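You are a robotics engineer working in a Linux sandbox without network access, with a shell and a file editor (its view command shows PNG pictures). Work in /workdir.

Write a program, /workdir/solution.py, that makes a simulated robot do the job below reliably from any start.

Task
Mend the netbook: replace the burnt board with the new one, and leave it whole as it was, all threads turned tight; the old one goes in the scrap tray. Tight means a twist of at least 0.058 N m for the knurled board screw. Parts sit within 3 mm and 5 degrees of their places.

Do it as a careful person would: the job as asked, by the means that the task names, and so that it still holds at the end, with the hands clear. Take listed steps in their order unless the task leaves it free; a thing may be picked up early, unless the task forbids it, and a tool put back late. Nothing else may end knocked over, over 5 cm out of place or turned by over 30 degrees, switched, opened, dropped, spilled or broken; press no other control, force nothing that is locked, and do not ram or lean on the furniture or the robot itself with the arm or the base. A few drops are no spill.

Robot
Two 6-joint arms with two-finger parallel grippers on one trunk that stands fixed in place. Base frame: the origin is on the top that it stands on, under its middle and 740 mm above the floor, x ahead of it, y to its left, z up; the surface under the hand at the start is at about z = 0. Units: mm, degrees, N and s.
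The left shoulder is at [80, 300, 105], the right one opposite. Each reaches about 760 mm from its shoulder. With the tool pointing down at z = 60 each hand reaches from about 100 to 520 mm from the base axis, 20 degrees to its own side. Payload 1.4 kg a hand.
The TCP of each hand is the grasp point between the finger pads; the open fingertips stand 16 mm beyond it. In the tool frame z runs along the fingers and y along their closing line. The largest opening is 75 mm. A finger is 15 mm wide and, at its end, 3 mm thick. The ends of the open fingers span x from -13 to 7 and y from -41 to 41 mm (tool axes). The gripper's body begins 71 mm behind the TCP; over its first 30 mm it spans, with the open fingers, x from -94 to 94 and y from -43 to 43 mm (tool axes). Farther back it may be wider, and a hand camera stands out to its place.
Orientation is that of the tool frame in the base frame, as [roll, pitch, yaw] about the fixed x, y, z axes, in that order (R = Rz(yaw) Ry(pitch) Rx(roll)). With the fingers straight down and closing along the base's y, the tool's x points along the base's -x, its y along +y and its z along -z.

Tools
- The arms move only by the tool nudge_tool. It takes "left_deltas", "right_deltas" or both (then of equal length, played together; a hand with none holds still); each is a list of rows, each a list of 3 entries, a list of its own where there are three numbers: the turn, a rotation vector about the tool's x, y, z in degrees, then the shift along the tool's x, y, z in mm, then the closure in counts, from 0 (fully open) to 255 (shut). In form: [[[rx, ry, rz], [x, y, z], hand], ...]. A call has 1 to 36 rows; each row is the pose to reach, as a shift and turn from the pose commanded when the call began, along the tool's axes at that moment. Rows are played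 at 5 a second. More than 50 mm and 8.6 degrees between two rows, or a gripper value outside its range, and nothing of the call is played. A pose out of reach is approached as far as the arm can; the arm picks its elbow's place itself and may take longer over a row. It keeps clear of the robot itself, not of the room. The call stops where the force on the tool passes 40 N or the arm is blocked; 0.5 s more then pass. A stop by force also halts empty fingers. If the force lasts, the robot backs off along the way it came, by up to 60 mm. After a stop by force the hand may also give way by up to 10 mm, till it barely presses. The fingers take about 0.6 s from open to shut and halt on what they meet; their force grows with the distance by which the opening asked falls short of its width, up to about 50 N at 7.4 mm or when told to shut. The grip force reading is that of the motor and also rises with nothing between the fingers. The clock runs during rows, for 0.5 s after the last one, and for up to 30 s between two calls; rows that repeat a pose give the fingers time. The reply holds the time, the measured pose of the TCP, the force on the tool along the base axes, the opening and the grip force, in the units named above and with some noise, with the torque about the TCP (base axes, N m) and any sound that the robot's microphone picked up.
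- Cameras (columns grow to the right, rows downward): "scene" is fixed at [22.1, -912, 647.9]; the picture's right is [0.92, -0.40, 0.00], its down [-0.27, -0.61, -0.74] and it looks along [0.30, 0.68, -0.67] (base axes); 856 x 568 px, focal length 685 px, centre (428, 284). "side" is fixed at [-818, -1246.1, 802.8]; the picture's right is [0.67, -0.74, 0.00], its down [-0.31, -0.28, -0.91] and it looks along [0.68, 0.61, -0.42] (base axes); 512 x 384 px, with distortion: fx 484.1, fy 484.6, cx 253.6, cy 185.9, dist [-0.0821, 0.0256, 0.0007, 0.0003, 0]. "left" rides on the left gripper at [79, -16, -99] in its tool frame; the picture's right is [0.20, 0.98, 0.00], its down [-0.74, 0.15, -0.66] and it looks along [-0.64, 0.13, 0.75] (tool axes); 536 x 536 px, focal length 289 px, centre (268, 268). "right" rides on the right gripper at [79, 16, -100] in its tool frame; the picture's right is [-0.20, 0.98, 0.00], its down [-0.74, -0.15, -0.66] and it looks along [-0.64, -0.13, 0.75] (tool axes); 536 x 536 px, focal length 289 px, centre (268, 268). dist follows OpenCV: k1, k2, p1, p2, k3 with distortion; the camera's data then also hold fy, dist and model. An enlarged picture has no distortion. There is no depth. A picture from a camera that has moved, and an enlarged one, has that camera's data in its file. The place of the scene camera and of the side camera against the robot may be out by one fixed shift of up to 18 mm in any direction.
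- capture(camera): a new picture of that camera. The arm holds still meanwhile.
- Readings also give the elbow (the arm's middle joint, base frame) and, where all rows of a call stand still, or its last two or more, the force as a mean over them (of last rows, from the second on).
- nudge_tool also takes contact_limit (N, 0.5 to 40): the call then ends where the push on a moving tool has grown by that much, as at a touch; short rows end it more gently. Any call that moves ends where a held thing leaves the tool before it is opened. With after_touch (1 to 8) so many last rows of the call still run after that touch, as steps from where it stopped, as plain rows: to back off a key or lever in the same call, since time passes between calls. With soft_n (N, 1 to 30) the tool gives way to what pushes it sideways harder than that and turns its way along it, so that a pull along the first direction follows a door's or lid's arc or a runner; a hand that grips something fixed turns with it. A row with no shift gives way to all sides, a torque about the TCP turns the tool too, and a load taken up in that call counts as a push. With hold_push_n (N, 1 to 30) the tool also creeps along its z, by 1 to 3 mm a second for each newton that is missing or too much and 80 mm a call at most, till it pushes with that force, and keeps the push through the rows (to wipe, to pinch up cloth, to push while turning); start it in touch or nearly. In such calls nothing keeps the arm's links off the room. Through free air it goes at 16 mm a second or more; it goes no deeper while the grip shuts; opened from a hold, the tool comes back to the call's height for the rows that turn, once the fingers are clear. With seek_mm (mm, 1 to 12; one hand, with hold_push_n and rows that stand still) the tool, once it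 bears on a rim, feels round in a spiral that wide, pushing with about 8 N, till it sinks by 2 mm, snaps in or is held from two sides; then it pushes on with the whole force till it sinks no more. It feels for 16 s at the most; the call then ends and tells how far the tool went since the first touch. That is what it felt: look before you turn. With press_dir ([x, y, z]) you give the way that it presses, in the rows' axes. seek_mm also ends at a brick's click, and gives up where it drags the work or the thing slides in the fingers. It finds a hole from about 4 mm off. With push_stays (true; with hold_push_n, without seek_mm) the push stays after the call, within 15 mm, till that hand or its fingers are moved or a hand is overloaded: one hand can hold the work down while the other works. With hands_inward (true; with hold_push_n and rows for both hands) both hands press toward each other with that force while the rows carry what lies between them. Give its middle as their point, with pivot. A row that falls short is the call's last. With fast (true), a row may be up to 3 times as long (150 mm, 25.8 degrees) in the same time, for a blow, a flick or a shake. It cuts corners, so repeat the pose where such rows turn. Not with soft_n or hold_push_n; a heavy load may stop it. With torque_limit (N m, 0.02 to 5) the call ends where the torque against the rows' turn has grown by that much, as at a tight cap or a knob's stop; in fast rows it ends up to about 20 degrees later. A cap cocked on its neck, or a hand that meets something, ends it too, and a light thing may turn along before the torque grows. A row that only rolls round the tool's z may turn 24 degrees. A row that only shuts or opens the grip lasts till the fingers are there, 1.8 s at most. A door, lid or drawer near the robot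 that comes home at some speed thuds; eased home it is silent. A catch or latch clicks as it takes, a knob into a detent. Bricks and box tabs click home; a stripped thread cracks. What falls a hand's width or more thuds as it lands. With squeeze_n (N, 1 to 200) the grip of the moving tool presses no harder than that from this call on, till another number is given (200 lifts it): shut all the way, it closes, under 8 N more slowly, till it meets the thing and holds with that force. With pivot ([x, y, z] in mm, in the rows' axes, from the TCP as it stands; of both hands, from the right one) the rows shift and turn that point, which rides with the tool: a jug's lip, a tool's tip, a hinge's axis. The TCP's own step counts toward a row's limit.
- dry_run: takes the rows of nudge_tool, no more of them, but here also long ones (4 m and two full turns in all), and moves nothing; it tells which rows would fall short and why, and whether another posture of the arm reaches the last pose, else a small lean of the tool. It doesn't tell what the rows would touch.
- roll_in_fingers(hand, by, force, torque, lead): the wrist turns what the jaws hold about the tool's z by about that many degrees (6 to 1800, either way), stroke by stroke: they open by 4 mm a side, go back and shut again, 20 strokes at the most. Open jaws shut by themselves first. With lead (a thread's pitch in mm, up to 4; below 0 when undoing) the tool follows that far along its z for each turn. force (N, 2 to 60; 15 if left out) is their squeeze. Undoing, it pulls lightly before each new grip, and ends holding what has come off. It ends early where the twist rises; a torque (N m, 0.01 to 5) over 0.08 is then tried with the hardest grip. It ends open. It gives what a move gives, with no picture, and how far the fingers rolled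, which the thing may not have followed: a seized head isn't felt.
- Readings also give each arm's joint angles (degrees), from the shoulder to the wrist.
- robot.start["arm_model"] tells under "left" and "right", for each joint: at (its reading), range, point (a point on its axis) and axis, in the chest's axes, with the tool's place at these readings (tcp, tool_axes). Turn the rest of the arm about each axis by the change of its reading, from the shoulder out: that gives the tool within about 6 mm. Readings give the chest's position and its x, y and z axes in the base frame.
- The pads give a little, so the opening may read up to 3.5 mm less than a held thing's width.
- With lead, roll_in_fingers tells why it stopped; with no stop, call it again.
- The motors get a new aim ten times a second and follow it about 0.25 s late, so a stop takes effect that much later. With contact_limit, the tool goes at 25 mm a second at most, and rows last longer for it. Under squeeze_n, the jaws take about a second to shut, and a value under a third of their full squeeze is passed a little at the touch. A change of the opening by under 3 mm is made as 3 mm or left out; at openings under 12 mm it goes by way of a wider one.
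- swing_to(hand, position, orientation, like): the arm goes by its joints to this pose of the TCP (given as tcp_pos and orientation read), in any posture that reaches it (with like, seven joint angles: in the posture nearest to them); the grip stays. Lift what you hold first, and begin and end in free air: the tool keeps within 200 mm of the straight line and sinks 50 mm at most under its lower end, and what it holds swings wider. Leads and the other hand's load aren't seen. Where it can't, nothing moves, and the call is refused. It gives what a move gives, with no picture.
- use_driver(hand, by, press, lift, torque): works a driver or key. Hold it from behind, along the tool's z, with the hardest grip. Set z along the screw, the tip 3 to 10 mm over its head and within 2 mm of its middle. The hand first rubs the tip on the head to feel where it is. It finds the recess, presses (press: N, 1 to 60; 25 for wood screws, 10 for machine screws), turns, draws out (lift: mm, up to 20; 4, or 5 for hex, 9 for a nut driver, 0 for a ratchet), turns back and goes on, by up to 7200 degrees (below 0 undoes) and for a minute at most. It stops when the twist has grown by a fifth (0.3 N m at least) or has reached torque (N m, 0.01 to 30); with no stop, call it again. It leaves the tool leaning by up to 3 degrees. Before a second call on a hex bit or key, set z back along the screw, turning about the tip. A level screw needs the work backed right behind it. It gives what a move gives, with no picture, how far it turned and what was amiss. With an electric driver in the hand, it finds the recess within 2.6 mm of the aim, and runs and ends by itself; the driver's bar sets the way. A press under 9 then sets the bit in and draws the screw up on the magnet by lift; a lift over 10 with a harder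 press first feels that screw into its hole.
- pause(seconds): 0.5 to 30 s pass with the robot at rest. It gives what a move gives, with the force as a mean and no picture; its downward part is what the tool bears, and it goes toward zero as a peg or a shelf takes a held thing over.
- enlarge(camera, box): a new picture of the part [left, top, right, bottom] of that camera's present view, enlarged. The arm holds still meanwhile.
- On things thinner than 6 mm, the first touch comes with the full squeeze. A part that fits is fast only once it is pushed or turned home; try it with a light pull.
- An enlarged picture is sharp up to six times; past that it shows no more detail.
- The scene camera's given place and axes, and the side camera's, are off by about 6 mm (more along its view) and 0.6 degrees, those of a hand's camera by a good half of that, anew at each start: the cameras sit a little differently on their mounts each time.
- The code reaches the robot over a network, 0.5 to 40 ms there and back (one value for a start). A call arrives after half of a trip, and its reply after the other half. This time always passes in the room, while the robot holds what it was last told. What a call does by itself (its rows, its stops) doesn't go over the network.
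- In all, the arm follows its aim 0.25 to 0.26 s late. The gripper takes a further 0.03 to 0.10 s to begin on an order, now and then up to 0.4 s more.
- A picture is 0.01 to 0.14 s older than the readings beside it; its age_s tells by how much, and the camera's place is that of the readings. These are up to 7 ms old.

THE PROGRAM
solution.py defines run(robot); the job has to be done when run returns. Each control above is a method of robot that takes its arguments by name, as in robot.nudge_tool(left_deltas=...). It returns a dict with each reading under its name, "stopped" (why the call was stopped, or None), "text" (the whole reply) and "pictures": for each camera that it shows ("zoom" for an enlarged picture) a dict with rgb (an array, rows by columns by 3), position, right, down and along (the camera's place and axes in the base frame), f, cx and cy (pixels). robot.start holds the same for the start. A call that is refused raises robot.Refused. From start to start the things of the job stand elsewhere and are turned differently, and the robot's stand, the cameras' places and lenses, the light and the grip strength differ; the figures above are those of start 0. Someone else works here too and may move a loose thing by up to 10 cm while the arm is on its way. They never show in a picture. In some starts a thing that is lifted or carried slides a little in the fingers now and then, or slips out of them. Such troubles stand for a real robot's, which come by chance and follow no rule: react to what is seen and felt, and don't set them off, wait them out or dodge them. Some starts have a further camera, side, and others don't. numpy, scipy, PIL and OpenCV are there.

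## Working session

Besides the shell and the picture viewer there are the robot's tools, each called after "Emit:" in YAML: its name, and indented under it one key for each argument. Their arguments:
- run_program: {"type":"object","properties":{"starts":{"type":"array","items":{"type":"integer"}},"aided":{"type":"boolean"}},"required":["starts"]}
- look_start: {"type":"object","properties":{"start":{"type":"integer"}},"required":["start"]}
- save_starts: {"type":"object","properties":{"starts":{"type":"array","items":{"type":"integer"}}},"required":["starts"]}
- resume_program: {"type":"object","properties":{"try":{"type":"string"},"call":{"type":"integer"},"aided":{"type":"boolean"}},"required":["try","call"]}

Start 0 reads:
clock: 0.0
left_tcp_pos: [396.9, 297.0, 131.8]
left_orientation: [-179.7, -0.2, -179.7]
left_contact_force: [-0.6, -0.5, 0.0]
left_moment: [0.01, 0.01, -0.03]
left_width: 74.9
left_finger_force: 0.1
left_joint angles: [0.3, 24.9, 0.0, 72.6, 82.7, 89.7, 0.6]
left_elbow: [191.0, 298.8, 345.1]
right_tcp_pos: [399.4, -297.8, 130.7]
right_orientation: [179.8, 0.5, 179.7]
right_contact_force: [0.1, 0.2, 0.2]
right_moment: [0.0, -0.02, 0.0]
right_width: 74.9
right_finger_force: 0.1
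right_joint angles: [0.2, 24.8, 0.0, 72.9, 81.8, 89.8, 0.5]
right_elbow: [190.9, -299.1, 345.0]
chest position: [0.1, -0.2, 105.0]
chest axes: [[1.0, 0.0, 0.0], [0.0, 1.0, 0.0], [0.0, 0.0, 1.0]]
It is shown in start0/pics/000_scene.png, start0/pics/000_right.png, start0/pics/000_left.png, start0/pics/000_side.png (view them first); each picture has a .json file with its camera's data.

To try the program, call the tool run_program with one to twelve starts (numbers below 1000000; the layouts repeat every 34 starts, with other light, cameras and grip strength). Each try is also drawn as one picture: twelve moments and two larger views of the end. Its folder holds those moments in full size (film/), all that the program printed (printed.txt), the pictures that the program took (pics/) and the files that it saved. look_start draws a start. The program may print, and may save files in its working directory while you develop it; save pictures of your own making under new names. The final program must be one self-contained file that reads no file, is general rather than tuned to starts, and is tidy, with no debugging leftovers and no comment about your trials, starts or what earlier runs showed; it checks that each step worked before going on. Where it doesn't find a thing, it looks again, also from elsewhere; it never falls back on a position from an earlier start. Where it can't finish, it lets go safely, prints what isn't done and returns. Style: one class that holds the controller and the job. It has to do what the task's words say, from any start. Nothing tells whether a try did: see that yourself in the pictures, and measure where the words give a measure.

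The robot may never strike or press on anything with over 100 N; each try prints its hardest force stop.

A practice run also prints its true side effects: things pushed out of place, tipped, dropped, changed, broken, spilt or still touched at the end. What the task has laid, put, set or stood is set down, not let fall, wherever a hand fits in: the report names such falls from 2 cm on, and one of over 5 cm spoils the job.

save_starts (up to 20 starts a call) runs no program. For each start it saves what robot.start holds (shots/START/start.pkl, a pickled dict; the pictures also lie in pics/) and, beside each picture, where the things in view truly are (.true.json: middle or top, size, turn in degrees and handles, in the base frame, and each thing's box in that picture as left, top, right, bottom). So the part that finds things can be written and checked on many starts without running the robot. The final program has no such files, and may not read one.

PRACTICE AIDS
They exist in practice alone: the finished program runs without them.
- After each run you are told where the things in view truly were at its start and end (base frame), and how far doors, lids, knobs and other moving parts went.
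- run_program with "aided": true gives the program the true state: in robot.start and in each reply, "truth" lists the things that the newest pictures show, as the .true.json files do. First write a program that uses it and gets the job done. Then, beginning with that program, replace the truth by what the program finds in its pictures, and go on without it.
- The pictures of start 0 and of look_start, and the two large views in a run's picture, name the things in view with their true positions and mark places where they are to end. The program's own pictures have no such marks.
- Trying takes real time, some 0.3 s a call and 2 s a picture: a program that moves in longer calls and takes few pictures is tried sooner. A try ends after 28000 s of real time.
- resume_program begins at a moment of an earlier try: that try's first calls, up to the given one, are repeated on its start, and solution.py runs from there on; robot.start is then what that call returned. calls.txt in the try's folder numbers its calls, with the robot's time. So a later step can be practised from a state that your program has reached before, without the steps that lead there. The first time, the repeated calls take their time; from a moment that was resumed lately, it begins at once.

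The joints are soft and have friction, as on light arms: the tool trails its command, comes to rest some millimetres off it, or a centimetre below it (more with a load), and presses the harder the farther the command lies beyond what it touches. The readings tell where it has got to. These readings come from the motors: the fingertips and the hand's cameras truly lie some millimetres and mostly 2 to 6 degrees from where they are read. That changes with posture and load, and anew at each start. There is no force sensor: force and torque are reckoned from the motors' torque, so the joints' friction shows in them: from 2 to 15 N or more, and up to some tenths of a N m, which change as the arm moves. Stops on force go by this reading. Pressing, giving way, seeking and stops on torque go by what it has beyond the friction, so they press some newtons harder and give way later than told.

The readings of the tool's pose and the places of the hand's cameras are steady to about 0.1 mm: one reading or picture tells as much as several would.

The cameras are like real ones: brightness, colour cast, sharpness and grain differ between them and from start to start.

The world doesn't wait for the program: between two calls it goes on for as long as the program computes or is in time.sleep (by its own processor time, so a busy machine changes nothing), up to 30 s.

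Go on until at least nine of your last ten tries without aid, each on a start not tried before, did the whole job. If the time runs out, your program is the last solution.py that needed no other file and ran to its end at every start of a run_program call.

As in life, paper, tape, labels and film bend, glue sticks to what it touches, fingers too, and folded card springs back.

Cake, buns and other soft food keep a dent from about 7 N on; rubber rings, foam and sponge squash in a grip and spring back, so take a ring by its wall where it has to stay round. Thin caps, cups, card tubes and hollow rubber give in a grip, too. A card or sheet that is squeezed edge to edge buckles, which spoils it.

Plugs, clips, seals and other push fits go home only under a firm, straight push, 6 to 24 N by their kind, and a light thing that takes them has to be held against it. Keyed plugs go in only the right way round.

```bash
cd /workdir && ls -laR . | head -50 && for f in start0/pics/*.json; do echo $f; cat $f; echo; done; nproc; free -g; python3 -c "import cv2, scipy, numpy; print(cv2.__version__, scipy.__version__, numpy.__version__)"
```

```text
.:
total 16
drwxr-xr-x  4 agent agent 4096 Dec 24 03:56 .
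drwxr-xr-x 22 root  root  4096 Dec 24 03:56 ..
drwxr-xr-x  2 agent agent 4096 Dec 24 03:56 pics
drwxr-xr-x  3 agent agent 4096 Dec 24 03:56 start0

./pics:
total 8
drwxr-xr-x 2 agent agent 4096 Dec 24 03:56 .
drwxr-xr-x 4 agent agent 4096 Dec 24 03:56 ..

./start0:
total 12
drwxr-xr-x 3 agent agent 4096 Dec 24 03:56 .
drwxr-xr-x 4 agent agent 4096 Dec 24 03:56 ..
drwxr-xr-x 2 agent agent 4096 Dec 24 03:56 pics

./start0/pics:
total 1620
drwxr-xr-x 2 agent agent   4096 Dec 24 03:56 .
drwxr-xr-x 3 agent agent   4096 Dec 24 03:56 ..
-rw-r--r-- 1 agent agent    194 Jan  1  1970 000_left.json
-rw-r--r-- 1 agent agent 416880 Jan  1  1970 000_left.png
-rw-r--r-- 1 agent agent    197 Jan  1  1970 000_right.json
-rw-r--r-- 1 agent agent 386702 Jan  1  1970 000_right.png
-rw-r--r-- 1 agent agent    195 Jan  1  1970 000_scene.json
-rw-r--r-- 1 agent agent 589784 Jan  1  1970 000_scene.png
-rw-r--r-- 1 agent agent    275 Jan  1  1970 000_side.json
-rw-r--r-- 1 agent agent 237349 Jan  1  1970 000_side.png
start0/pics/000_left.json
{"position": [317.6, 280.7, 231.2], "right": [-0.2067, 0.9784, -0.0047], "down": [0.74, 0.1595, 0.6535], "along": [0.6401, 0.1316, -0.7569], "f": 288.9, "cx": 268.0, "cy": 268.0, "age_s": 0.015}
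start0/pics/000_right.json
{"position": [319.7, -281.4, 229.6], "right": [0.2083, 0.9781, 0.0051], "down": [0.7325, -0.1595, 0.6619], "along": [0.6481, -0.1341, -0.7496], "f": 288.9, "cx": 268.0, "cy": 268.0, "age_s": 0.022}
start0/pics/000_scene.json
{"position": [22.1, -912.0, 647.9], "right": [0.9151, -0.4032, 0.0], "down": [-0.2693, -0.6111, -0.7443], "along": [0.3001, 0.6811, -0.6678], "f": 684.6, "cx": 428.0, "cy": 284.0, "age_s": 0.037}
start0/pics/000_side.json
{"position": [-818.0, -1246.1, 802.8], "right": [0.6684, -0.7438, 0.0], "down": [-0.3089, -0.2776, -0.9097], "along": [0.6766, 0.608, -0.4153], "f": 484.1, "cx": 253.6, "cy": 185.9, "fy": 484.6, "dist": [-0.0821, 0.0256, 0.0007, 0.0003, 0], "model": "radial", "age_s": 0.045}
2
               total        used        free      shared  buff/cache   available
Mem:               3           0           3           0           0           3
Swap:              0           0           0
4.12.0 1.16.1 2.3.5
```

View /workdir/start0/pics/000_scene.png

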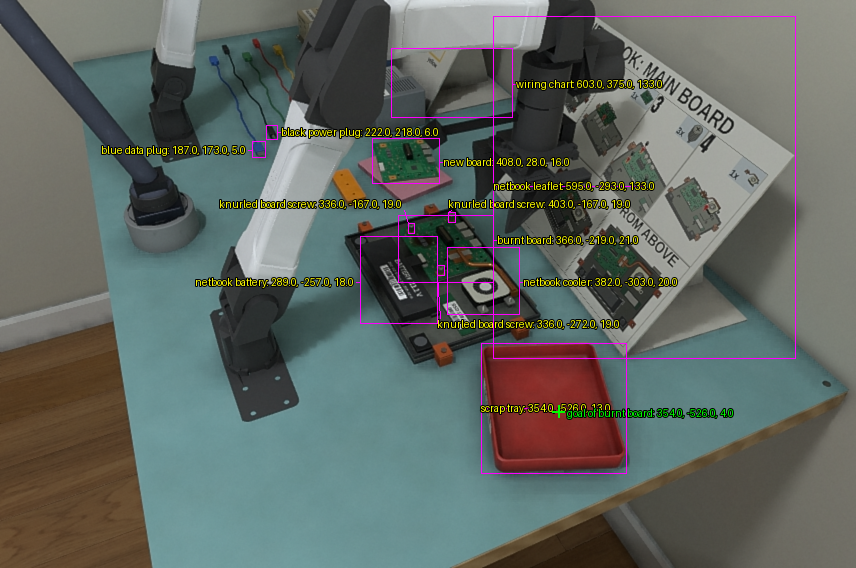

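View /workdir/start0/pics/000_right.png

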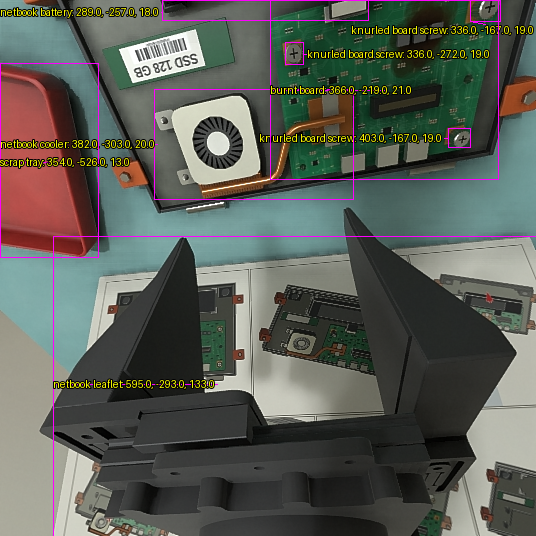

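View /workdir/start0/pics/000_left.png

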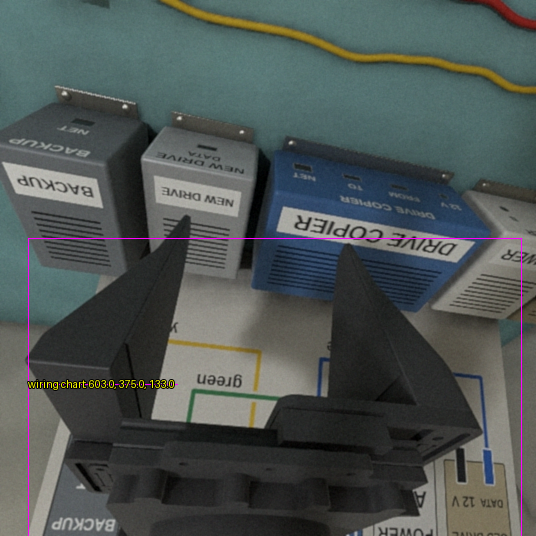

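View /workdir/start0/pics/000_side.png

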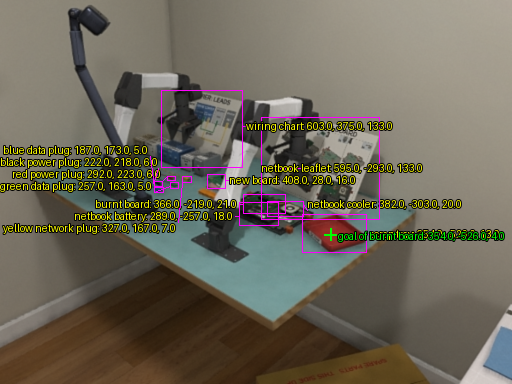

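Emit:
save_starts:
  starts: [0,1,2,3,4,5,6,7,8,9,10,11,12,13,14,15,16,17,18,19]

```text
shots/0: start.pkl, pics/000_scene.true.json, pics/000_right.true.json, pics/000_left.true.json, pics/000_side.true.json
shots/1: start.pkl, pics/000_scene.true.json, pics/000_right.true.json, pics/000_left.true.json, pics/000_side.true.json
shots/2: start.pkl, pics/000_scene.true.json, pics/000_right.true.json, pics/000_left.true.json, pics/000_side.true.json
shots/3: start.pkl, pics/000_scene.true.json, pics/000_right.true.json, pics/000_left.true.json, pics/000_side.true.json
shots/4: start.pkl, pics/000_scene.true.json, pics/000_right.true.json, pics/000_left.true.json, pics/000_side.true.json
shots/5: start.pkl, pics/000_scene.true.json, pics/000_right.true.json, pics/000_left.true.json, pics/000_side.true.json
shots/6: start.pkl, pics/000_scene.true.json, pics/000_right.true.json, pics/000_left.true.json, pics/000_side.true.json
shots/7: start.pkl, pics/000_scene.true.json, pics/000_right.true.json, pics/000_left.true.json, pics/000_side.true.json
shots/8: start.pkl, pics/000_scene.true.json, pics/000_right.true.json, pics/000_left.true.json, pics/000_side.true.json
shots/9: start.pkl, pics/000_scene.true.json, pics/000_right.true.json, pics/000_left.true.json, pics/000_side.true.json
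shots/10: start.pkl, pics/000_scene.true.json, pics/000_right.true.json, pics/000_left.true.json, pics/000_side.true.json
shots/11: start.pkl, pics/000_scene.true.json, pics/000_right.true.json, pics/000_left.true.json, pics/000_side.true.json
shots/12: start.pkl, pics/000_scene.true.json, pics/000_right.true.json, pics/000_left.true.json, pics/000_side.true.json
shots/13: start.pkl, pics/000_scene.true.json, pics/000_right.true.json, pics/000_left.true.json, pics/000_side.true.json
shots/14: start.pkl, pics/000_scene.true.json, pics/000_right.true.json, pics/000_left.true.json, pics/000_side.true.json
shots/15: start.pkl, pics/000_scene.true.json, pics/000_right.true.json, pics/000_left.true.json, pics/000_side.true.json
shots/16: start.pkl, pics/000_scene.true.json, pics/000_right.true.json, pics/000_left.true.json, pics/000_side.true.json
shots/17: start.pkl, pics/000_scene.true.json, pics/000_right.true.json, pics/000_left.true.json, pics/000_side.true.json
shots/18: start.pkl, pics/000_scene.true.json, pics/000_right.true.json, pics/000_left.true.json, pics/000_side.true.json
shots/19: start.pkl, pics/000_scene.true.json, pics/000_right.true.json, pics/000_left.true.json, pics/000_side.true.json
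```

Emit:
save_starts:
  starts: [20,21,22,23,24,25,26,27,28,29,30,31,32,33,34,35,36,37,38,39]

```text
shots/20: start.pkl, pics/000_scene.true.json, pics/000_right.true.json, pics/000_left.true.json, pics/000_side.true.json
shots/21: start.pkl, pics/000_scene.true.json, pics/000_right.true.json, pics/000_left.true.json, pics/000_side.true.json
shots/22: start.pkl, pics/000_scene.true.json, pics/000_right.true.json, pics/000_left.true.json, pics/000_side.true.json
shots/23: start.pkl, pics/000_scene.true.json, pics/000_right.true.json, pics/000_left.true.json, pics/000_side.true.json
shots/24: start.pkl, pics/000_scene.true.json, pics/000_right.true.json, pics/000_left.true.json, pics/000_side.true.json
shots/25: start.pkl, pics/000_scene.true.json, pics/000_right.true.json, pics/000_left.true.json, pics/000_side.true.json
shots/26: start.pkl, pics/000_scene.true.json, pics/000_right.true.json, pics/000_left.true.json, pics/000_side.true.json
shots/27: start.pkl, pics/000_scene.true.json, pics/000_right.true.json, pics/000_left.true.json, pics/000_side.true.json
shots/28: start.pkl, pics/000_scene.true.json, pics/000_right.true.json, pics/000_left.true.json, pics/000_side.true.json
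shots/29: start.pkl, pics/000_scene.true.json, pics/000_right.true.json, pics/000_left.true.json, pics/000_side.true.json
shots/30: start.pkl, pics/000_scene.true.json, pics/000_right.true.json, pics/000_left.true.json, pics/000_side.true.json
shots/31: start.pkl, pics/000_scene.true.json, pics/000_right.true.json, pics/000_left.true.json, pics/000_side.true.json
shots/32: start.pkl, pics/000_scene.true.json, pics/000_right.true.json, pics/000_left.true.json, pics/000_side.true.json
shots/33: start.pkl, pics/000_scene.true.json, pics/000_right.true.json, pics/000_left.true.json, pics/000_side.true.json
shots/34: start.pkl, pics/000_scene.true.json, pics/000_right.true.json, pics/000_left.true.json, pics/000_side.true.json
shots/35: start.pkl, pics/000_scene.true.json, pics/000_right.true.json, pics/000_left.true.json, pics/000_side.true.json
shots/36: start.pkl, pics/000_scene.true.json, pics/000_right.true.json, pics/000_left.true.json, pics/000_side.true.json
shots/37: start.pkl, pics/000_scene.true.json, pics/000_right.true.json, pics/000_left.true.json, pics/000_side.true.json
shots/38: start.pkl, pics/000_scene.true.json, pics/000_right.true.json, pics/000_left.true.json, pics/000_side.true.json
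shots/39: start.pkl, pics/000_scene.true.json, pics/000_right.true.json, pics/000_left.true.json, pics/000_side.true.json
```

```bash
cd /workdir && ls shots/0 shots/0/pics; cat shots/0/pics/000_scene.true.json; echo; python3 -c "
import pickle
d=pickle.load(open('shots/0/start.pkl','rb'))
for k,v in d.items():
    if k=='pictures':
        for c,p in v.items(): print(c,{a:(b if a!='rgb' else b.shape) for a,b in p.items()})
    else: print(k,repr(v))
"
```

```text
shots/0:
pics
start.pkl

shots/0/pics:
000_left.json
000_left.png
000_left.true.json
000_right.json
000_right.png
000_right.true.json
000_scene.json
000_scene.png
000_scene.true.json
000_side.json
000_side.png
000_side.true.json
{"time_s": 0.0, "things": [{"name": "new board", "centre": [408.0, 28.0, 16.0], "size": [126.0, 96.0, 13.0], "yaw": -103.0, "tilt": 0, "foot_top_z": [10.0, 23.0], "box": [372, 138, 439, 183]}, {"name": "knurled board screw", "centre": [403.0, -167.0, 19.0], "size": [10.0, 10.0, 18.0], "yaw": -90.0, "tilt": 0, "foot_top_z": [11.0, 28.0], "box": [448, 212, 455, 222]}, {"name": "knurled board screw", "centre": [336.0, -167.0, 19.0], "size": [10.0, 10.0, 18.0], "yaw": -90.0, "tilt": 0, "foot_top_z": [11.0, 28.0], "box": [408, 223, 414, 233]}, {"name": "knurled board screw", "centre": [336.0, -272.0, 19.0], "size": [10.0, 10.0, 18.0], "yaw": -90.0, "tilt": 0, "foot_top_z": [11.0, 28.0], "box": [437, 265, 444, 275]}, {"name": "netbook cooler", "centre": [382.0, -303.0, 20.0], "size": [130.0, 64.0, 16.0], "yaw": -90.0, "tilt": 0, "foot_top_z": [12.0, 28.0], "box": [447, 247, 519, 314]}, {"name": "netbook battery", "centre": [289.0, -257.0, 18.0], "size": [160.0, 73.0, 16.0], "yaw": -90.0, "tilt": 0, "foot_top_z": [10.0, 26.0], "box": [360, 236, 437, 323]}, {"name": "burnt board", "centre": [366.0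, -219.0, 21.0], "size": [126.0, 96.0, 13.0], "yaw": -90.0, "tilt": 0, "foot_top_z": [15.0, 28.0], "box": [398, 215, 493, 282]}, {"name": "scrap", "top": [354.0, -526.0, 4.0], "size": [159.0, 134.0], "yaw": -112.0}, {"name": "red power plug", "centre": [292.0, 223.0, 6.0], "size": [12.0, 12.0, 46.0], "yaw": 180.0, "tilt": 90, "foot_top_z": [0.0, 12.0]}, {"name": "netbook leaflet", "centre": [595.0, -293.0, 133.0], "size": [420.0, 193.0, 265.0], "yaw": -94.0, "tilt": 0, "foot_top_z": [0.0, 265.0], "box": [493, 16, 795, 358]}, {"name": "yellow network plug", "centre": [327.0, 167.0, 7.0], "size": [15.0, 13.0, 48.0], "yaw": 180.0, "tilt": 90, "foot_top_z": [0.0, 13.0]}, {"name": "wiring chart", "centre": [603.0, 375.0, 133.0], "size": [420.0, 193.0, 265.0], "yaw": -90.0, "tilt": 0, "foot_top_z": [0.0, 265.0], "box": [391, 48, 512, 117]}, {"name": "black power plug", "centre": [222.0, 218.0, 6.0], "size": [12.0, 12.0, 46.0], "yaw": 180.0, "tilt": 90, "foot_top_z": [0.0, 12.0], "box": [266, 125, 277, 139]}, {"name": "green data plug", "centre": [257.0, 163.0, 5.0], "size": [17.0, 10.0, 46.0], "yaw": 180.0, "tilt": 90, "foot_top_z": [0.0, 10.0]}, {"name": "scrap tray", "centre": [354.0, -526.0, 13.0], "size": [165.0, 140.0, 26.0], "yaw": -112.0, "tilt": 0, "foot_top_z": [0.0, 26.0], "box": [481, 343, 626, 473]}, {"name": "blue data plug", "centre": [187.0, 173.0, 5.0], "size": [17.0, 10.0, 46.0], "yaw": 180.0, "tilt": 90, "foot_top_z": [0.0, 10.0], "box": [252, 141, 265, 157]}]}
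stopped None
text 'clock: 0.0\nleft_tcp_pos: [396.9, 297.0, 131.8]\nleft_orientation: [-179.7, -0.2, -179.7]\nleft_contact_force: [-0.6, -0.5, 0.0]\nleft_moment: [0.01, 0.01, -0.03]\nleft_width: 74.9\nleft_finger_force: 0.1\nleft_joint angles: [0.3, 24.9, 0.0, 72.6, 82.7, 89.7, 0.6]\nleft_elbow: [191.0, 298.8, 345.1]\nright_tcp_pos: [399.4, -297.8, 130.7]\nright_orientation: [179.8, 0.5, 179.7]\nright_contact_force: [0.1, 0.2, 0.2]\nright_moment: [0.0, -0.02, 0.0]\nright_width: 74.9\nright_finger_force: 0.1\nright_joint angles: [0.2, 24.8, 0.0, 72.9, 81.8, 89.8, 0.5]\nright_elbow: [190.9, -299.1, 345.0]\nchest position: [0.1, -0.2, 105.0]\nchest axes: [[1.0, 0.0, 0.0], [0.0, 1.0, 0.0], [0.0, 0.0, 1.0]]'
clock 0.0
left_tcp_pos [396.9, 297.0, 131.8]
left_orientation [-179.7, -0.2, -179.7]
left_contact_force [-0.6, -0.5, 0.0]
left_moment [0.01, 0.01, -0.03]
left_width 74.9
left_finger_force 0.1
left_joint angles [0.3, 24.9, 0.0, 72.6, 82.7, 89.7, 0.6]
left_elbow [191.0, 298.8, 345.1]
right_tcp_pos [399.4, -297.8, 130.7]
right_orientation [179.8, 0.5, 179.7]
right_contact_force [0.1, 0.2, 0.2]
right_moment [0.0, -0.02, 0.0]
right_width 74.9
right_finger_force 0.1
right_joint angles [0.2, 24.8, 0.0, 72.9, 81.8, 89.8, 0.5]
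right_elbow [190.9, -299.1, 345.0]
chest position [0.1, -0.2, 105.0]
chest axes [[1.0, 0.0, 0.0], [0.0, 1.0, 0.0], [0.0, 0.0, 1.0]]
scene {'position': array([  22.1, -912. ,  647.9]), 'right': array([ 0.9151, -0.4032,  0.    ]), 'down': array([-0.2693, -0.6111, -0.7443]), 'along': array([ 0.3001,  0.6811, -0.6678]), 'f': 684.6, 'cx': 428.0, 'cy': 284.0, 'age_s': 0.037, 'rgb': (568, 856, 3)}
right {'position': array([ 319.7, -281.4,  229.6]), 'right': array([0.2083, 0.9781, 0.0051]), 'down': array([ 0.7325, -0.1595,  0.6619]), 'along': array([ 0.6481, -0.1341, -0.7496]), 'f': 288.9, 'cx': 268.0, 'cy': 268.0, 'age_s': 0.022, 'rgb': (536, 536, 3)}
left {'position': array([317.6, 280.7, 231.2]), 'right': array([-0.2067,  0.9784, -0.0047]), 'down': array([0.74  , 0.1595, 0.6535]), 'along': array([ 0.6401,  0.1316, -0.7569]), 'f': 288.9, 'cx': 268.0, 'cy': 268.0, 'age_s': 0.015, 'rgb': (536, 536, 3)}
side {'position': array([ -818. , -1246.1,   802.8]), 'right': array([ 0.6684, -0.7438,  0.    ]), 'down': array([-0.3089, -0.2776, -0.9097]), 'along': array([ 0.6766,  0.608 , -0.4153]), 'f': 484.1, 'cx': 253.6, 'cy': 185.9, 'fy': 484.6, 'dist': array([-0.0821,  0.0256,  0.0007,  0.0003,  0.    ]), 'model': 'radial', 'age_s': 0.045, 'rgb': (384, 512, 3)}
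arm_model {'left': {'at': [0.28, 24.87, 0.0, 72.62, 82.67, 89.66, 0.56], 'range': [[-148.0, 173.0], [-88.0, 118.0], [0.0, 0.0], [2.0, 175.0], [-88.0, 88.0], [2.0, 178.0], [-118.0, 118.0]], 'point': [[60.0, 300.0, -40.9], [80.0, 299.9, 0.0], [80.0, 299.9, 0.0], [191.0, 299.3, 239.6], [441.8, 298.1, 267.1], [481.0, 297.9, 193.0], [441.4, 297.9, 157.8]], 'axis': [[0.0, 0.0, -1.0], [0.0049, 1.0, 0.0], [0.0, 0.0, 0.0], [0.0049, 1.0, 0.0], [0.0049, 1.0, 0.0], [1.0, -0.0049, -0.0028], [0.0029, 0.006, 1.0]], 'slides': [False, False, False, False, False, False, False], 'tcp': [397.1, 296.9, 26.9], 'tool_axes': [[-1.0, -0.0048, 0.0029], [-0.0048, 1.0, -0.0059], [-0.0029, -0.006, -1.0]]}, 'right': {'at': [0.23, 24.79, 0.0, 72.9, 81.85, 89.84, 0.51], 'range': [[-148.0, 173.0], [-88.0, 118.0], [0.0, 0.0], [2.0, 175.0], [-88.0, 88.0], [2.0, 178.0], [-118.0, 118.0]], 'point': [[60.0, -300.0, -40.9], [80.0, -299.9, 0.0], [80.0, -299.9, 0.0], [190.7, -299.5, 239.7], [441.5, -298.5, 266.4], [481.6, -298.3, 192.7], [442.4, -298.4, 157.1]], 'axis': [[0.0, 0.0, 1.0], [-0.004, 1.0, 0.0], [0.0, 0.0, 0.0], [-0.004, 1.0, 0.0], [-0.004, 1.0, 0.0], [-1.0, -0.004, -0.008], [0.008, 0.0029, -1.0]], 'slides': [False, False, False, False, False, False, False], 'tcp': [399.4, -297.8, 25.7], 'tool_axes': [[-1.0, 0.005, -0.008], [0.0049, 1.0, 0.0029], [0.008, 0.0029, -1.0]]}}
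```

```bash
cd /workdir && mkdir -p dev view && cat > dev/summ.py <<'E'
import json,pickle,glob
import numpy as np
for s in range(40):
    th={}
    for f in glob.glob(f'shots/{s}/pics/*.true.json'):
        for t in json.load(open(f))['things']:
            th[(t['name'],tuple(t.get('centre',t.get('top'))))]=t
    d=pickle.load(open(f'shots/{s}/start.pkl','rb'))
    print('==',s,list(d['pictures']),d['pictures']['scene']['position'],d['pictures']['scene']['rgb'].shape,d['pictures']['scene']['f'],d['pictures']['scene'].get('dist'),d['pictures']['right']['f'],d['pictures']['right']['rgb'].shape,d['pictures']['right'].get('dist'),d['right_tcp_pos'],d['left_tcp_pos'])
    for (n,c),t in sorted(th.items()):
        if any(w in n for w in ['board','netbook','scrap tray']):
            print('   ',n,c,t['size'],t['yaw'])
    print('    other:',sorted(set(n for (n,c) in th if not any(w in n for w in ['board','netbook','scrap']))))
E
python3 dev/summ.py | cut -c1-260 | head -130
```

```text
== 0 ['scene', 'right', 'left', 'side'] [  22.1 -912.   647.9] (568, 856, 3) 684.6 None 288.9 (536, 536, 3) None [399.4, -297.8, 130.7] [396.9, 297.0, 131.8]
    burnt board (366.0, -219.0, 21.0) [126.0, 96.0, 13.0] -90.0
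    knurled board screw (336.0, -272.0, 19.0) [10.0, 10.0, 18.0] -90.0
    knurled board screw (336.0, -167.0, 19.0) [10.0, 10.0, 18.0] -90.0
    knurled board screw (403.0, -167.0, 19.0) [10.0, 10.0, 18.0] -90.0
    netbook battery (289.0, -257.0, 18.0) [160.0, 73.0, 16.0] -90.0
    netbook cooler (382.0, -303.0, 20.0) [130.0, 64.0, 16.0] -90.0
    netbook leaflet (595.0, -293.0, 133.0) [420.0, 193.0, 265.0] -94.0
    new board (408.0, 28.0, 16.0) [126.0, 96.0, 13.0] -103.0
    scrap tray (354.0, -526.0, 13.0) [165.0, 140.0, 26.0] -112.0
    other: ['black power plug', 'blue data plug', 'green data plug', 'red power plug', 'wiring chart', 'yellow network plug']
== 1 ['scene', 'right', 'left', 'side'] [-89.9 543.9 698.7] (568, 856, 3) 780.3 None 288.9 (536, 536, 3) None [398.4, -297.7, 130.9] [398.3, 297.5, 131.6]
    burnt board (316.0, -219.0, 21.0) [126.0, 96.0, 13.0] -90.0
    knurled board screw (286.0, -272.0, 19.0) [10.0, 10.0, 18.0] -90.0
    knurled board screw (286.0, -167.0, 19.0) [10.0, 10.0, 18.0] -90.0
    knurled board screw (353.0, -167.0, 19.0) [10.0, 10.0, 18.0] -90.0
    netbook battery (239.0, -257.0, 18.0) [160.0, 73.0, 16.0] -90.0
    netbook cooler (332.0, -303.0, 20.0) [130.0, 64.0, 16.0] -90.0
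    netbook leaflet (532.0, -240.0, 133.0) [420.0, 193.0, 265.0] -89.0
    new board (288.0, 55.0, 17.0) [126.0, 96.0, 13.0] 157.0
    scrap tray (238.0, -520.0, 13.0) [165.0, 140.0, 26.0] -76.0
    other: ['black power plug', 'foam pad', 'green data plug', 'red power plug', 'wiring chart', 'yellow network plug']
== 2 ['scene', 'right', 'left', 'side'] [-142.9  451.4  724.9] (568, 856, 3) 780.3 None 288.9 (536, 536, 3) None [396.8, -297.6, 131.7] [398.6, 297.1, 134.4]
    burnt board (316.0, -269.0, 21.0) [126.0, 96.0, 13.0] -90.0
    knurled board screw (286.0, -322.0, 19.0) [10.0, 10.0, 18.0] -90.0
    knurled board screw (286.0, -217.0, 19.0) [10.0, 10.0, 18.0] -90.0
    knurled board screw (353.0, -217.0, 19.0) [10.0, 10.0, 18.0] -90.0
    netbook battery (239.0, -307.0, 18.0) [160.0, 73.0, 16.0] -90.0
    netbook cooler (332.0, -353.0, 20.0) [130.0, 64.0, 16.0] -90.0
    netbook leaflet (540.0, -382.0, 133.0) [420.0, 193.0, 265.0] -91.0
    new board (446.0, -6.0, 16.0) [126.0, 96.0, 13.0] 157.0
    scrap tray (351.0, -561.0, 13.0) [165.0, 140.0, 26.0] -88.0
    other: ['foam pad', 'wiring chart', 'yellow network plug']
== 3 ['scene', 'right', 'left', 'side'] [  -38.8 -1089.4   359.3] (568, 856, 3) 727.7 None 288.9 (536, 536, 3) None [398.0, -297.8, 130.9] [398.6, 297.4, 135.2]
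    burnt board (366.0, -319.0, 21.0) [126.0, 96.0, 13.0] -90.0
    knurled board screw (336.0, -372.0, 19.0) [10.0, 10.0, 18.0] -90.0
    knurled board screw (336.0, -267.0, 19.0) [10.0, 10.0, 18.0] -90.0
    knurled board screw (403.0, -267.0, 19.0) [10.0, 10.0, 18.0] -90.0
    netbook battery (289.0, -357.0, 18.0) [160.0, 73.0, 16.0] -90.0
    netbook cooler (382.0, -403.0, 20.0) [130.0, 64.0, 16.0] -90.0
    netbook leaflet (593.0, -393.0, 133.0) [420.0, 193.0, 265.0] -92.0
    new board (297.0, -138.0, 18.0) [126.0, 96.0, 13.0] -20.0
    scrap tray (374.0, -620.0, 13.0) [165.0, 140.0, 26.0] -90.0
    other: ['black power plug', 'foam pad', 'green data plug', 'red power plug', 'wiring chart', 'yellow network plug']
== 4 ['scene', 'right', 'left', 'side'] [-278.5  367.4  672.7] (568, 856, 3) 780.3 None 288.9 (536, 536, 3) None [399.7, -297.7, 130.9] [398.8, 297.2, 122.3]
    burnt board (366.0, -219.0, 21.0) [126.0, 96.0, 13.0] -90.0
    knurled board screw (336.0, -272.0, 19.0) [10.0, 10.0, 18.0] -90.0
    knurled board screw (336.0, -167.0, 19.0) [10.0, 10.0, 18.0] -90.0
    knurled board screw (403.0, -167.0, 19.0) [10.0, 10.0, 18.0] -90.0
    netbook battery (289.0, -257.0, 18.0) [160.0, 73.0, 16.0] -90.0
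    netbook cooler (382.0, -303.0, 20.0) [130.0, 64.0, 16.0] -90.0
    netbook leaflet (598.0, -269.0, 133.0) [420.0, 193.0, 265.0] -88.0
    new board (433.0, 35.0, 16.0) [126.0, 96.0, 13.0] -104.0
    scrap tray (321.0, -513.0, 13.0) [165.0, 140.0, 26.0] -95.0
    other: ['black power plug', 'blue data plug', 'green data plug', 'red power plug', 'wiring chart', 'yellow network plug']
== 5 ['scene', 'right', 'left', 'side'] [-264.7 -826.4  665.1] (568, 856, 3) 780.3 None 288.9 (536, 536, 3) None [398.5, -298.1, 130.8] [399.2, 297.3, 119.0]
    burnt board (366.0, -319.0, 21.0) [126.0, 96.0, 13.0] -90.0
    knurled board screw (336.0, -372.0, 19.0) [10.0, 10.0, 18.0] -90.0
    knurled board screw (336.0, -267.0, 19.0) [10.0, 10.0, 18.0] -90.0
    knurled board screw (403.0, -267.0, 19.0) [10.0, 10.0, 18.0] -90.0
    netbook battery (289.0, -357.0, 18.0) [160.0, 73.0, 16.0] -90.0
    netbook cooler (382.0, -403.0, 20.0) [130.0, 64.0, 16.0] -90.0
    netbook leaflet (603.0, -320.0, 133.0) [420.0, 193.0, 265.0] -90.0
    new board (353.0, -129.0, 18.0) [126.0, 96.0, 13.0] -141.0
    other: ['black power plug', 'blue data plug', 'foam pad', 'green data plug', 'red power plug', 'wiring chart', 'yellow network plug']
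== 6 ['scene', 'right', 'left', 'side'] [-241.4 -888.6  380.2] (568, 856, 3) 780.3 None 288.9 (536, 536, 3) None [397.7, -298.0, 130.9] [397.8, 297.2, 131.9]
    burnt board (366.0, -219.0, 21.0) [126.0, 96.0, 13.0] -90.0
    knurled board screw (336.0, -272.0, 19.0) [10.0, 10.0, 18.0] -90.0
    knurled board screw (336.0, -167.0, 19.0) [10.0, 10.0, 18.0] -90.0
    knurled board screw (403.0, -167.0, 19.0) [10.0, 10.0, 18.0] -90.0
    netbook battery (289.0, -257.0, 18.0) [160.0, 73.0, 16.0] -90.0
    netbook cooler (382.0, -303.0, 20.0) [130.0, 64.0, 16.0] -90.0
    netbook leaflet (586.0, -175.0, 133.0) [420.0, 193.0, 265.0] -90.0
    new board (366.0, 60.0, 17.0) [126.0, 96.0, 13.0] -134.0
    scrap tray (433.0, -538.0, 13.0) [165.0, 140.0, 26.0] -96.0
    other: ['black power plug', 'blue data plug', 'foam pad', 'green data plug', 'red power plug', 'wiring chart']
== 7 ['scene', 'right', 'left', 'side'] [-172.   386.   754.4] (568, 856, 3) 780.3 None 288.9 (536, 536, 3) None [398.4, -297.8, 130.9] [399.0, 297.0, 131.6]
    burnt board (366.0, -219.0, 21.0) [126.0, 96.0, 13.0] -90.0
    knurled board screw (336.0, -272.0, 19.0) [10.0, 10.0, 18.0] -90.0
    knurled board screw (336.0, -167.0, 19.0) [10.0, 10.0, 18.0] -90.0
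    knurled board screw (403.0, -167.0, 19.0) [10.0, 10.0, 18.0] -90.0
    netbook battery (289.0, -257.0, 18.0) [160.0, 73.0, 16.0] -90.0
    netbook cooler (382.0, -303.0, 20.0) [130.0, 64.0, 16.0] -90.0
    netbook leaflet (590.0, -281.0, 133.0) [420.0, 193.0, 265.0] -90.0
    new board (490.0, 20.0, 12.0) [126.0, 96.0, 13.0] 75.0
    scrap tray (295.0, -523.0, 13.0) [165.0, 140.0, 26.0] -89.0
    other: ['black power plug', 'blue data plug', 'green data plug', 'red power plug', 'wiring chart', 'yellow network plug']
== 8 ['scene', 'right', 'left', 'side'] [ -205.1 -1082.6   414.6] (568, 856, 3) 780.3 None 288.9 (536, 536, 3) None [158.5, -539.3, 131.2] [398.9, 297.6, 131.4]
    burnt board (266.0, -319.0, 21.0) [126.0, 96.0, 13.0] -90.0
    knurled board screw (236.0, -372.0, 19.0) [10.0, 10.0, 18.0] -90.0
    knurled board screw (236.0, -267.0, 19.0) [10.0, 10.0, 18.0] -90.0
    netbook battery (189.0, -357.0, 18.0) [160.0, 73.0, 16.0] -90.0
    netbook cooler (282.0, -403.0, 20.0) [130.0, 64.0, 16.0] -90.0
    netbook leaflet (494.0, -429.0, 133.0) [420.0, 193.0, 265.0] -88.0
    new board (204.0, -110.0, 18.0) [126.0, 96.0, 13.0] 131.0
    scrap tray (237.0, -627.0, 13.0) [165.0, 140.0, 26.0] -96.0
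    other: ['black power plug', 'blue data plug', 'foam pad', 'green data plug', 'red power plug', 'wiring chart', 'yellow network plug']
== 9 ['scene', 'right', 'left', 'side'] [-215.4 -783.7  675.9] (568, 856, 3) 758.9 None 288.9 (536, 536, 3) None [398.9, -297.8, 130.8] [398.9, 297.2, 131.6]
    burnt board (366.0, -269.0, 21.0) [126.0, 96.0, 13.0] -90.0
    knurled board screw (336.0, -322.0, 19.0) [10.0, 10.0, 18.0] -90.0
    knurled board screw (336.0, -217.0, 19.0) [10.0, 10.0, 18.0] -90.0
    knurled board screw (403.0, -217.0, 19.0) [10.0, 10.0, 18.0] -90.0
    netbook battery (289.0, -307.0, 18.0) [160.0, 73.0, 16.0] -90.0
    netbook cooler (382.0, -353.0, 20.0) [130.0, 64.0, 16.0] -90.0
    netbook leaflet (582.0, -388.0, 133.0) [420.0, 193.0, 265.0] -89.0
    new board (471.0, -37.0, 16.0) [126.0, 96.0, 13.0] 12.0
    other: ['black power plug', 'blue data plug', 'foam pad', 'green data plug', 'red power plug', 'wiring chart', 'yellow network plug']
== 10 ['scene', 'right', 'left', 'side'] [-55.2 489.4 719.6] (568, 856, 3) 780.3 None 288.9 (536, 536, 3) None [397.2, -297.5, 131.2] [399.6, 298.1, 117.1]
    burnt board (366.0, -219.0, 21.0) [126.0, 96.0, 13.0] -90.0
    knurled board screw (336.0, -272.0, 19.0) [10.0, 10.0, 18.0] -90.0
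    knurled board screw (336.0, -167.0, 19.0) [10.0, 10.0, 18.0] -90.0
    knurled board screw (403.0, -167.0, 19.0) [10.0, 10.0, 18.0] -90.0
    netbook battery (289.0, -257.0, 18.0) [160.0, 73.0, 16.0] -90.0
    netbook cooler (382.0, -303.0, 20.0) [130.0, 64.0, 16.0] -90.0
    netbook leaflet (602.0, -302.0, 133.0) [420.0, 193.0, 265.0] -91.0
    new board (463.0, 39.0, 15.0) [126.0, 96.0, 13.0] 172.0
    scrap tray (400.0, -525.0, 13.0) [165.0, 140.0, 26.0] -83.0
    other: ['black power plug', 'blue data plug', 'foam pad', 'green data plug', 'wiring chart', 'yellow network plug']
== 11 ['scene', 'right', 'left', 'side'] [ -3.6 348.6 876.7] (568, 856, 3) 780.3 None 288.9 (536, 536, 3) None [399.4, -298.0, 130.3] [399.6, 297.7, 114.5]
    burnt board (366.0, -219.0, 21.0) [126.0, 96.0, 13.0] -90.0
    knurled board screw (336.0, -272.0, 19.0) [10.0, 10.0, 18.0] -90.0
    knurled board screw (336.0, -167.0, 19.0) [10.0, 10.0, 18.0] -90.0
    knurled board screw (403.0, -167.0, 19.0) [10.0, 10.0, 18.0] -90.0
    netbook battery (289.0, -257.0, 18.0) [160.0, 73.0, 16.0] -90.0
    netbook cooler (382.0, -303.0, 20.0) [130.0, 64.0, 16.0] -90.0
    netbook leaflet (596.0, -342.0, 133.0) [420.0, 193.0, 265.0] -89.0
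    new board (470.0, 31.0, 16.0) [126.0, 96.0, 13.0] 133.0
    scrap tray (370.0, -529.0, 13.0) [165.0, 140.0, 26.0] -100.0
    other: ['black power plug', 'blue data plug', 'green data plug', 'red power plug', 'wiring chart', 'yellow network plug']
== 12 ['scene', 'right', 'left', 'side'] [-168.3 -827.1  681.1] (568, 856, 3) 766.3 None 288.9 (536, 536, 3) None [399.2, -298.0, 130.8] [398.6, 297.2, 131.7]Traceback (most recent call last):
  File "/workdir/dev/summ.py", line 12, in <module>
    print('   ',n,c,t['size'],t['yaw'])
    ~~~~~^^^^^^^^^^^^^^^^^^^^^^^^^^^^^^
BrokenPipeError: [Errno 32] Broken pipe
```

```bash
cd /workdir && cat > dev/mont.py <<'E'
import sys,cv2,numpy as np
out=sys.argv[1]; cols=int(sys.argv[2]); w=int(sys.argv[3]); files=sys.argv[4:]
ims=[]
for f in files:
    im=cv2.imread(f); h=int(im.shape[0]*w/im.shape[1]); im=cv2.resize(im,(w,h),interpolation=cv2.INTER_AREA if w<im.shape[1] else cv2.INTER_CUBIC)
    lab='/'.join(p for p in f.split('/')[-3:] if p!='pics')
    cv2.putText(im,lab,(3,14),0,0.45,(0,0,0),3);cv2.putText(im,lab,(3,14),0,0.45,(0,255,255),1)
    ims.append(im)
H=max(i.shape[0] for i in ims)
rows=(len(ims)+cols-1)//cols
M=np.zeros((rows*H,cols*w,3),np.uint8)
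for k,im in enumerate(ims):
    r,c=divmod(k,cols); M[r*H:r*H+im.shape[0],c*w:(c+1)*w]=im
cv2.imwrite(out,M)
E
python3 dev/mont.py view/m1.jpg 3 640 shots/{1,2,3,4,5,6,7,8,9}/pics/000_scene.png
```

```text
(no output)
```

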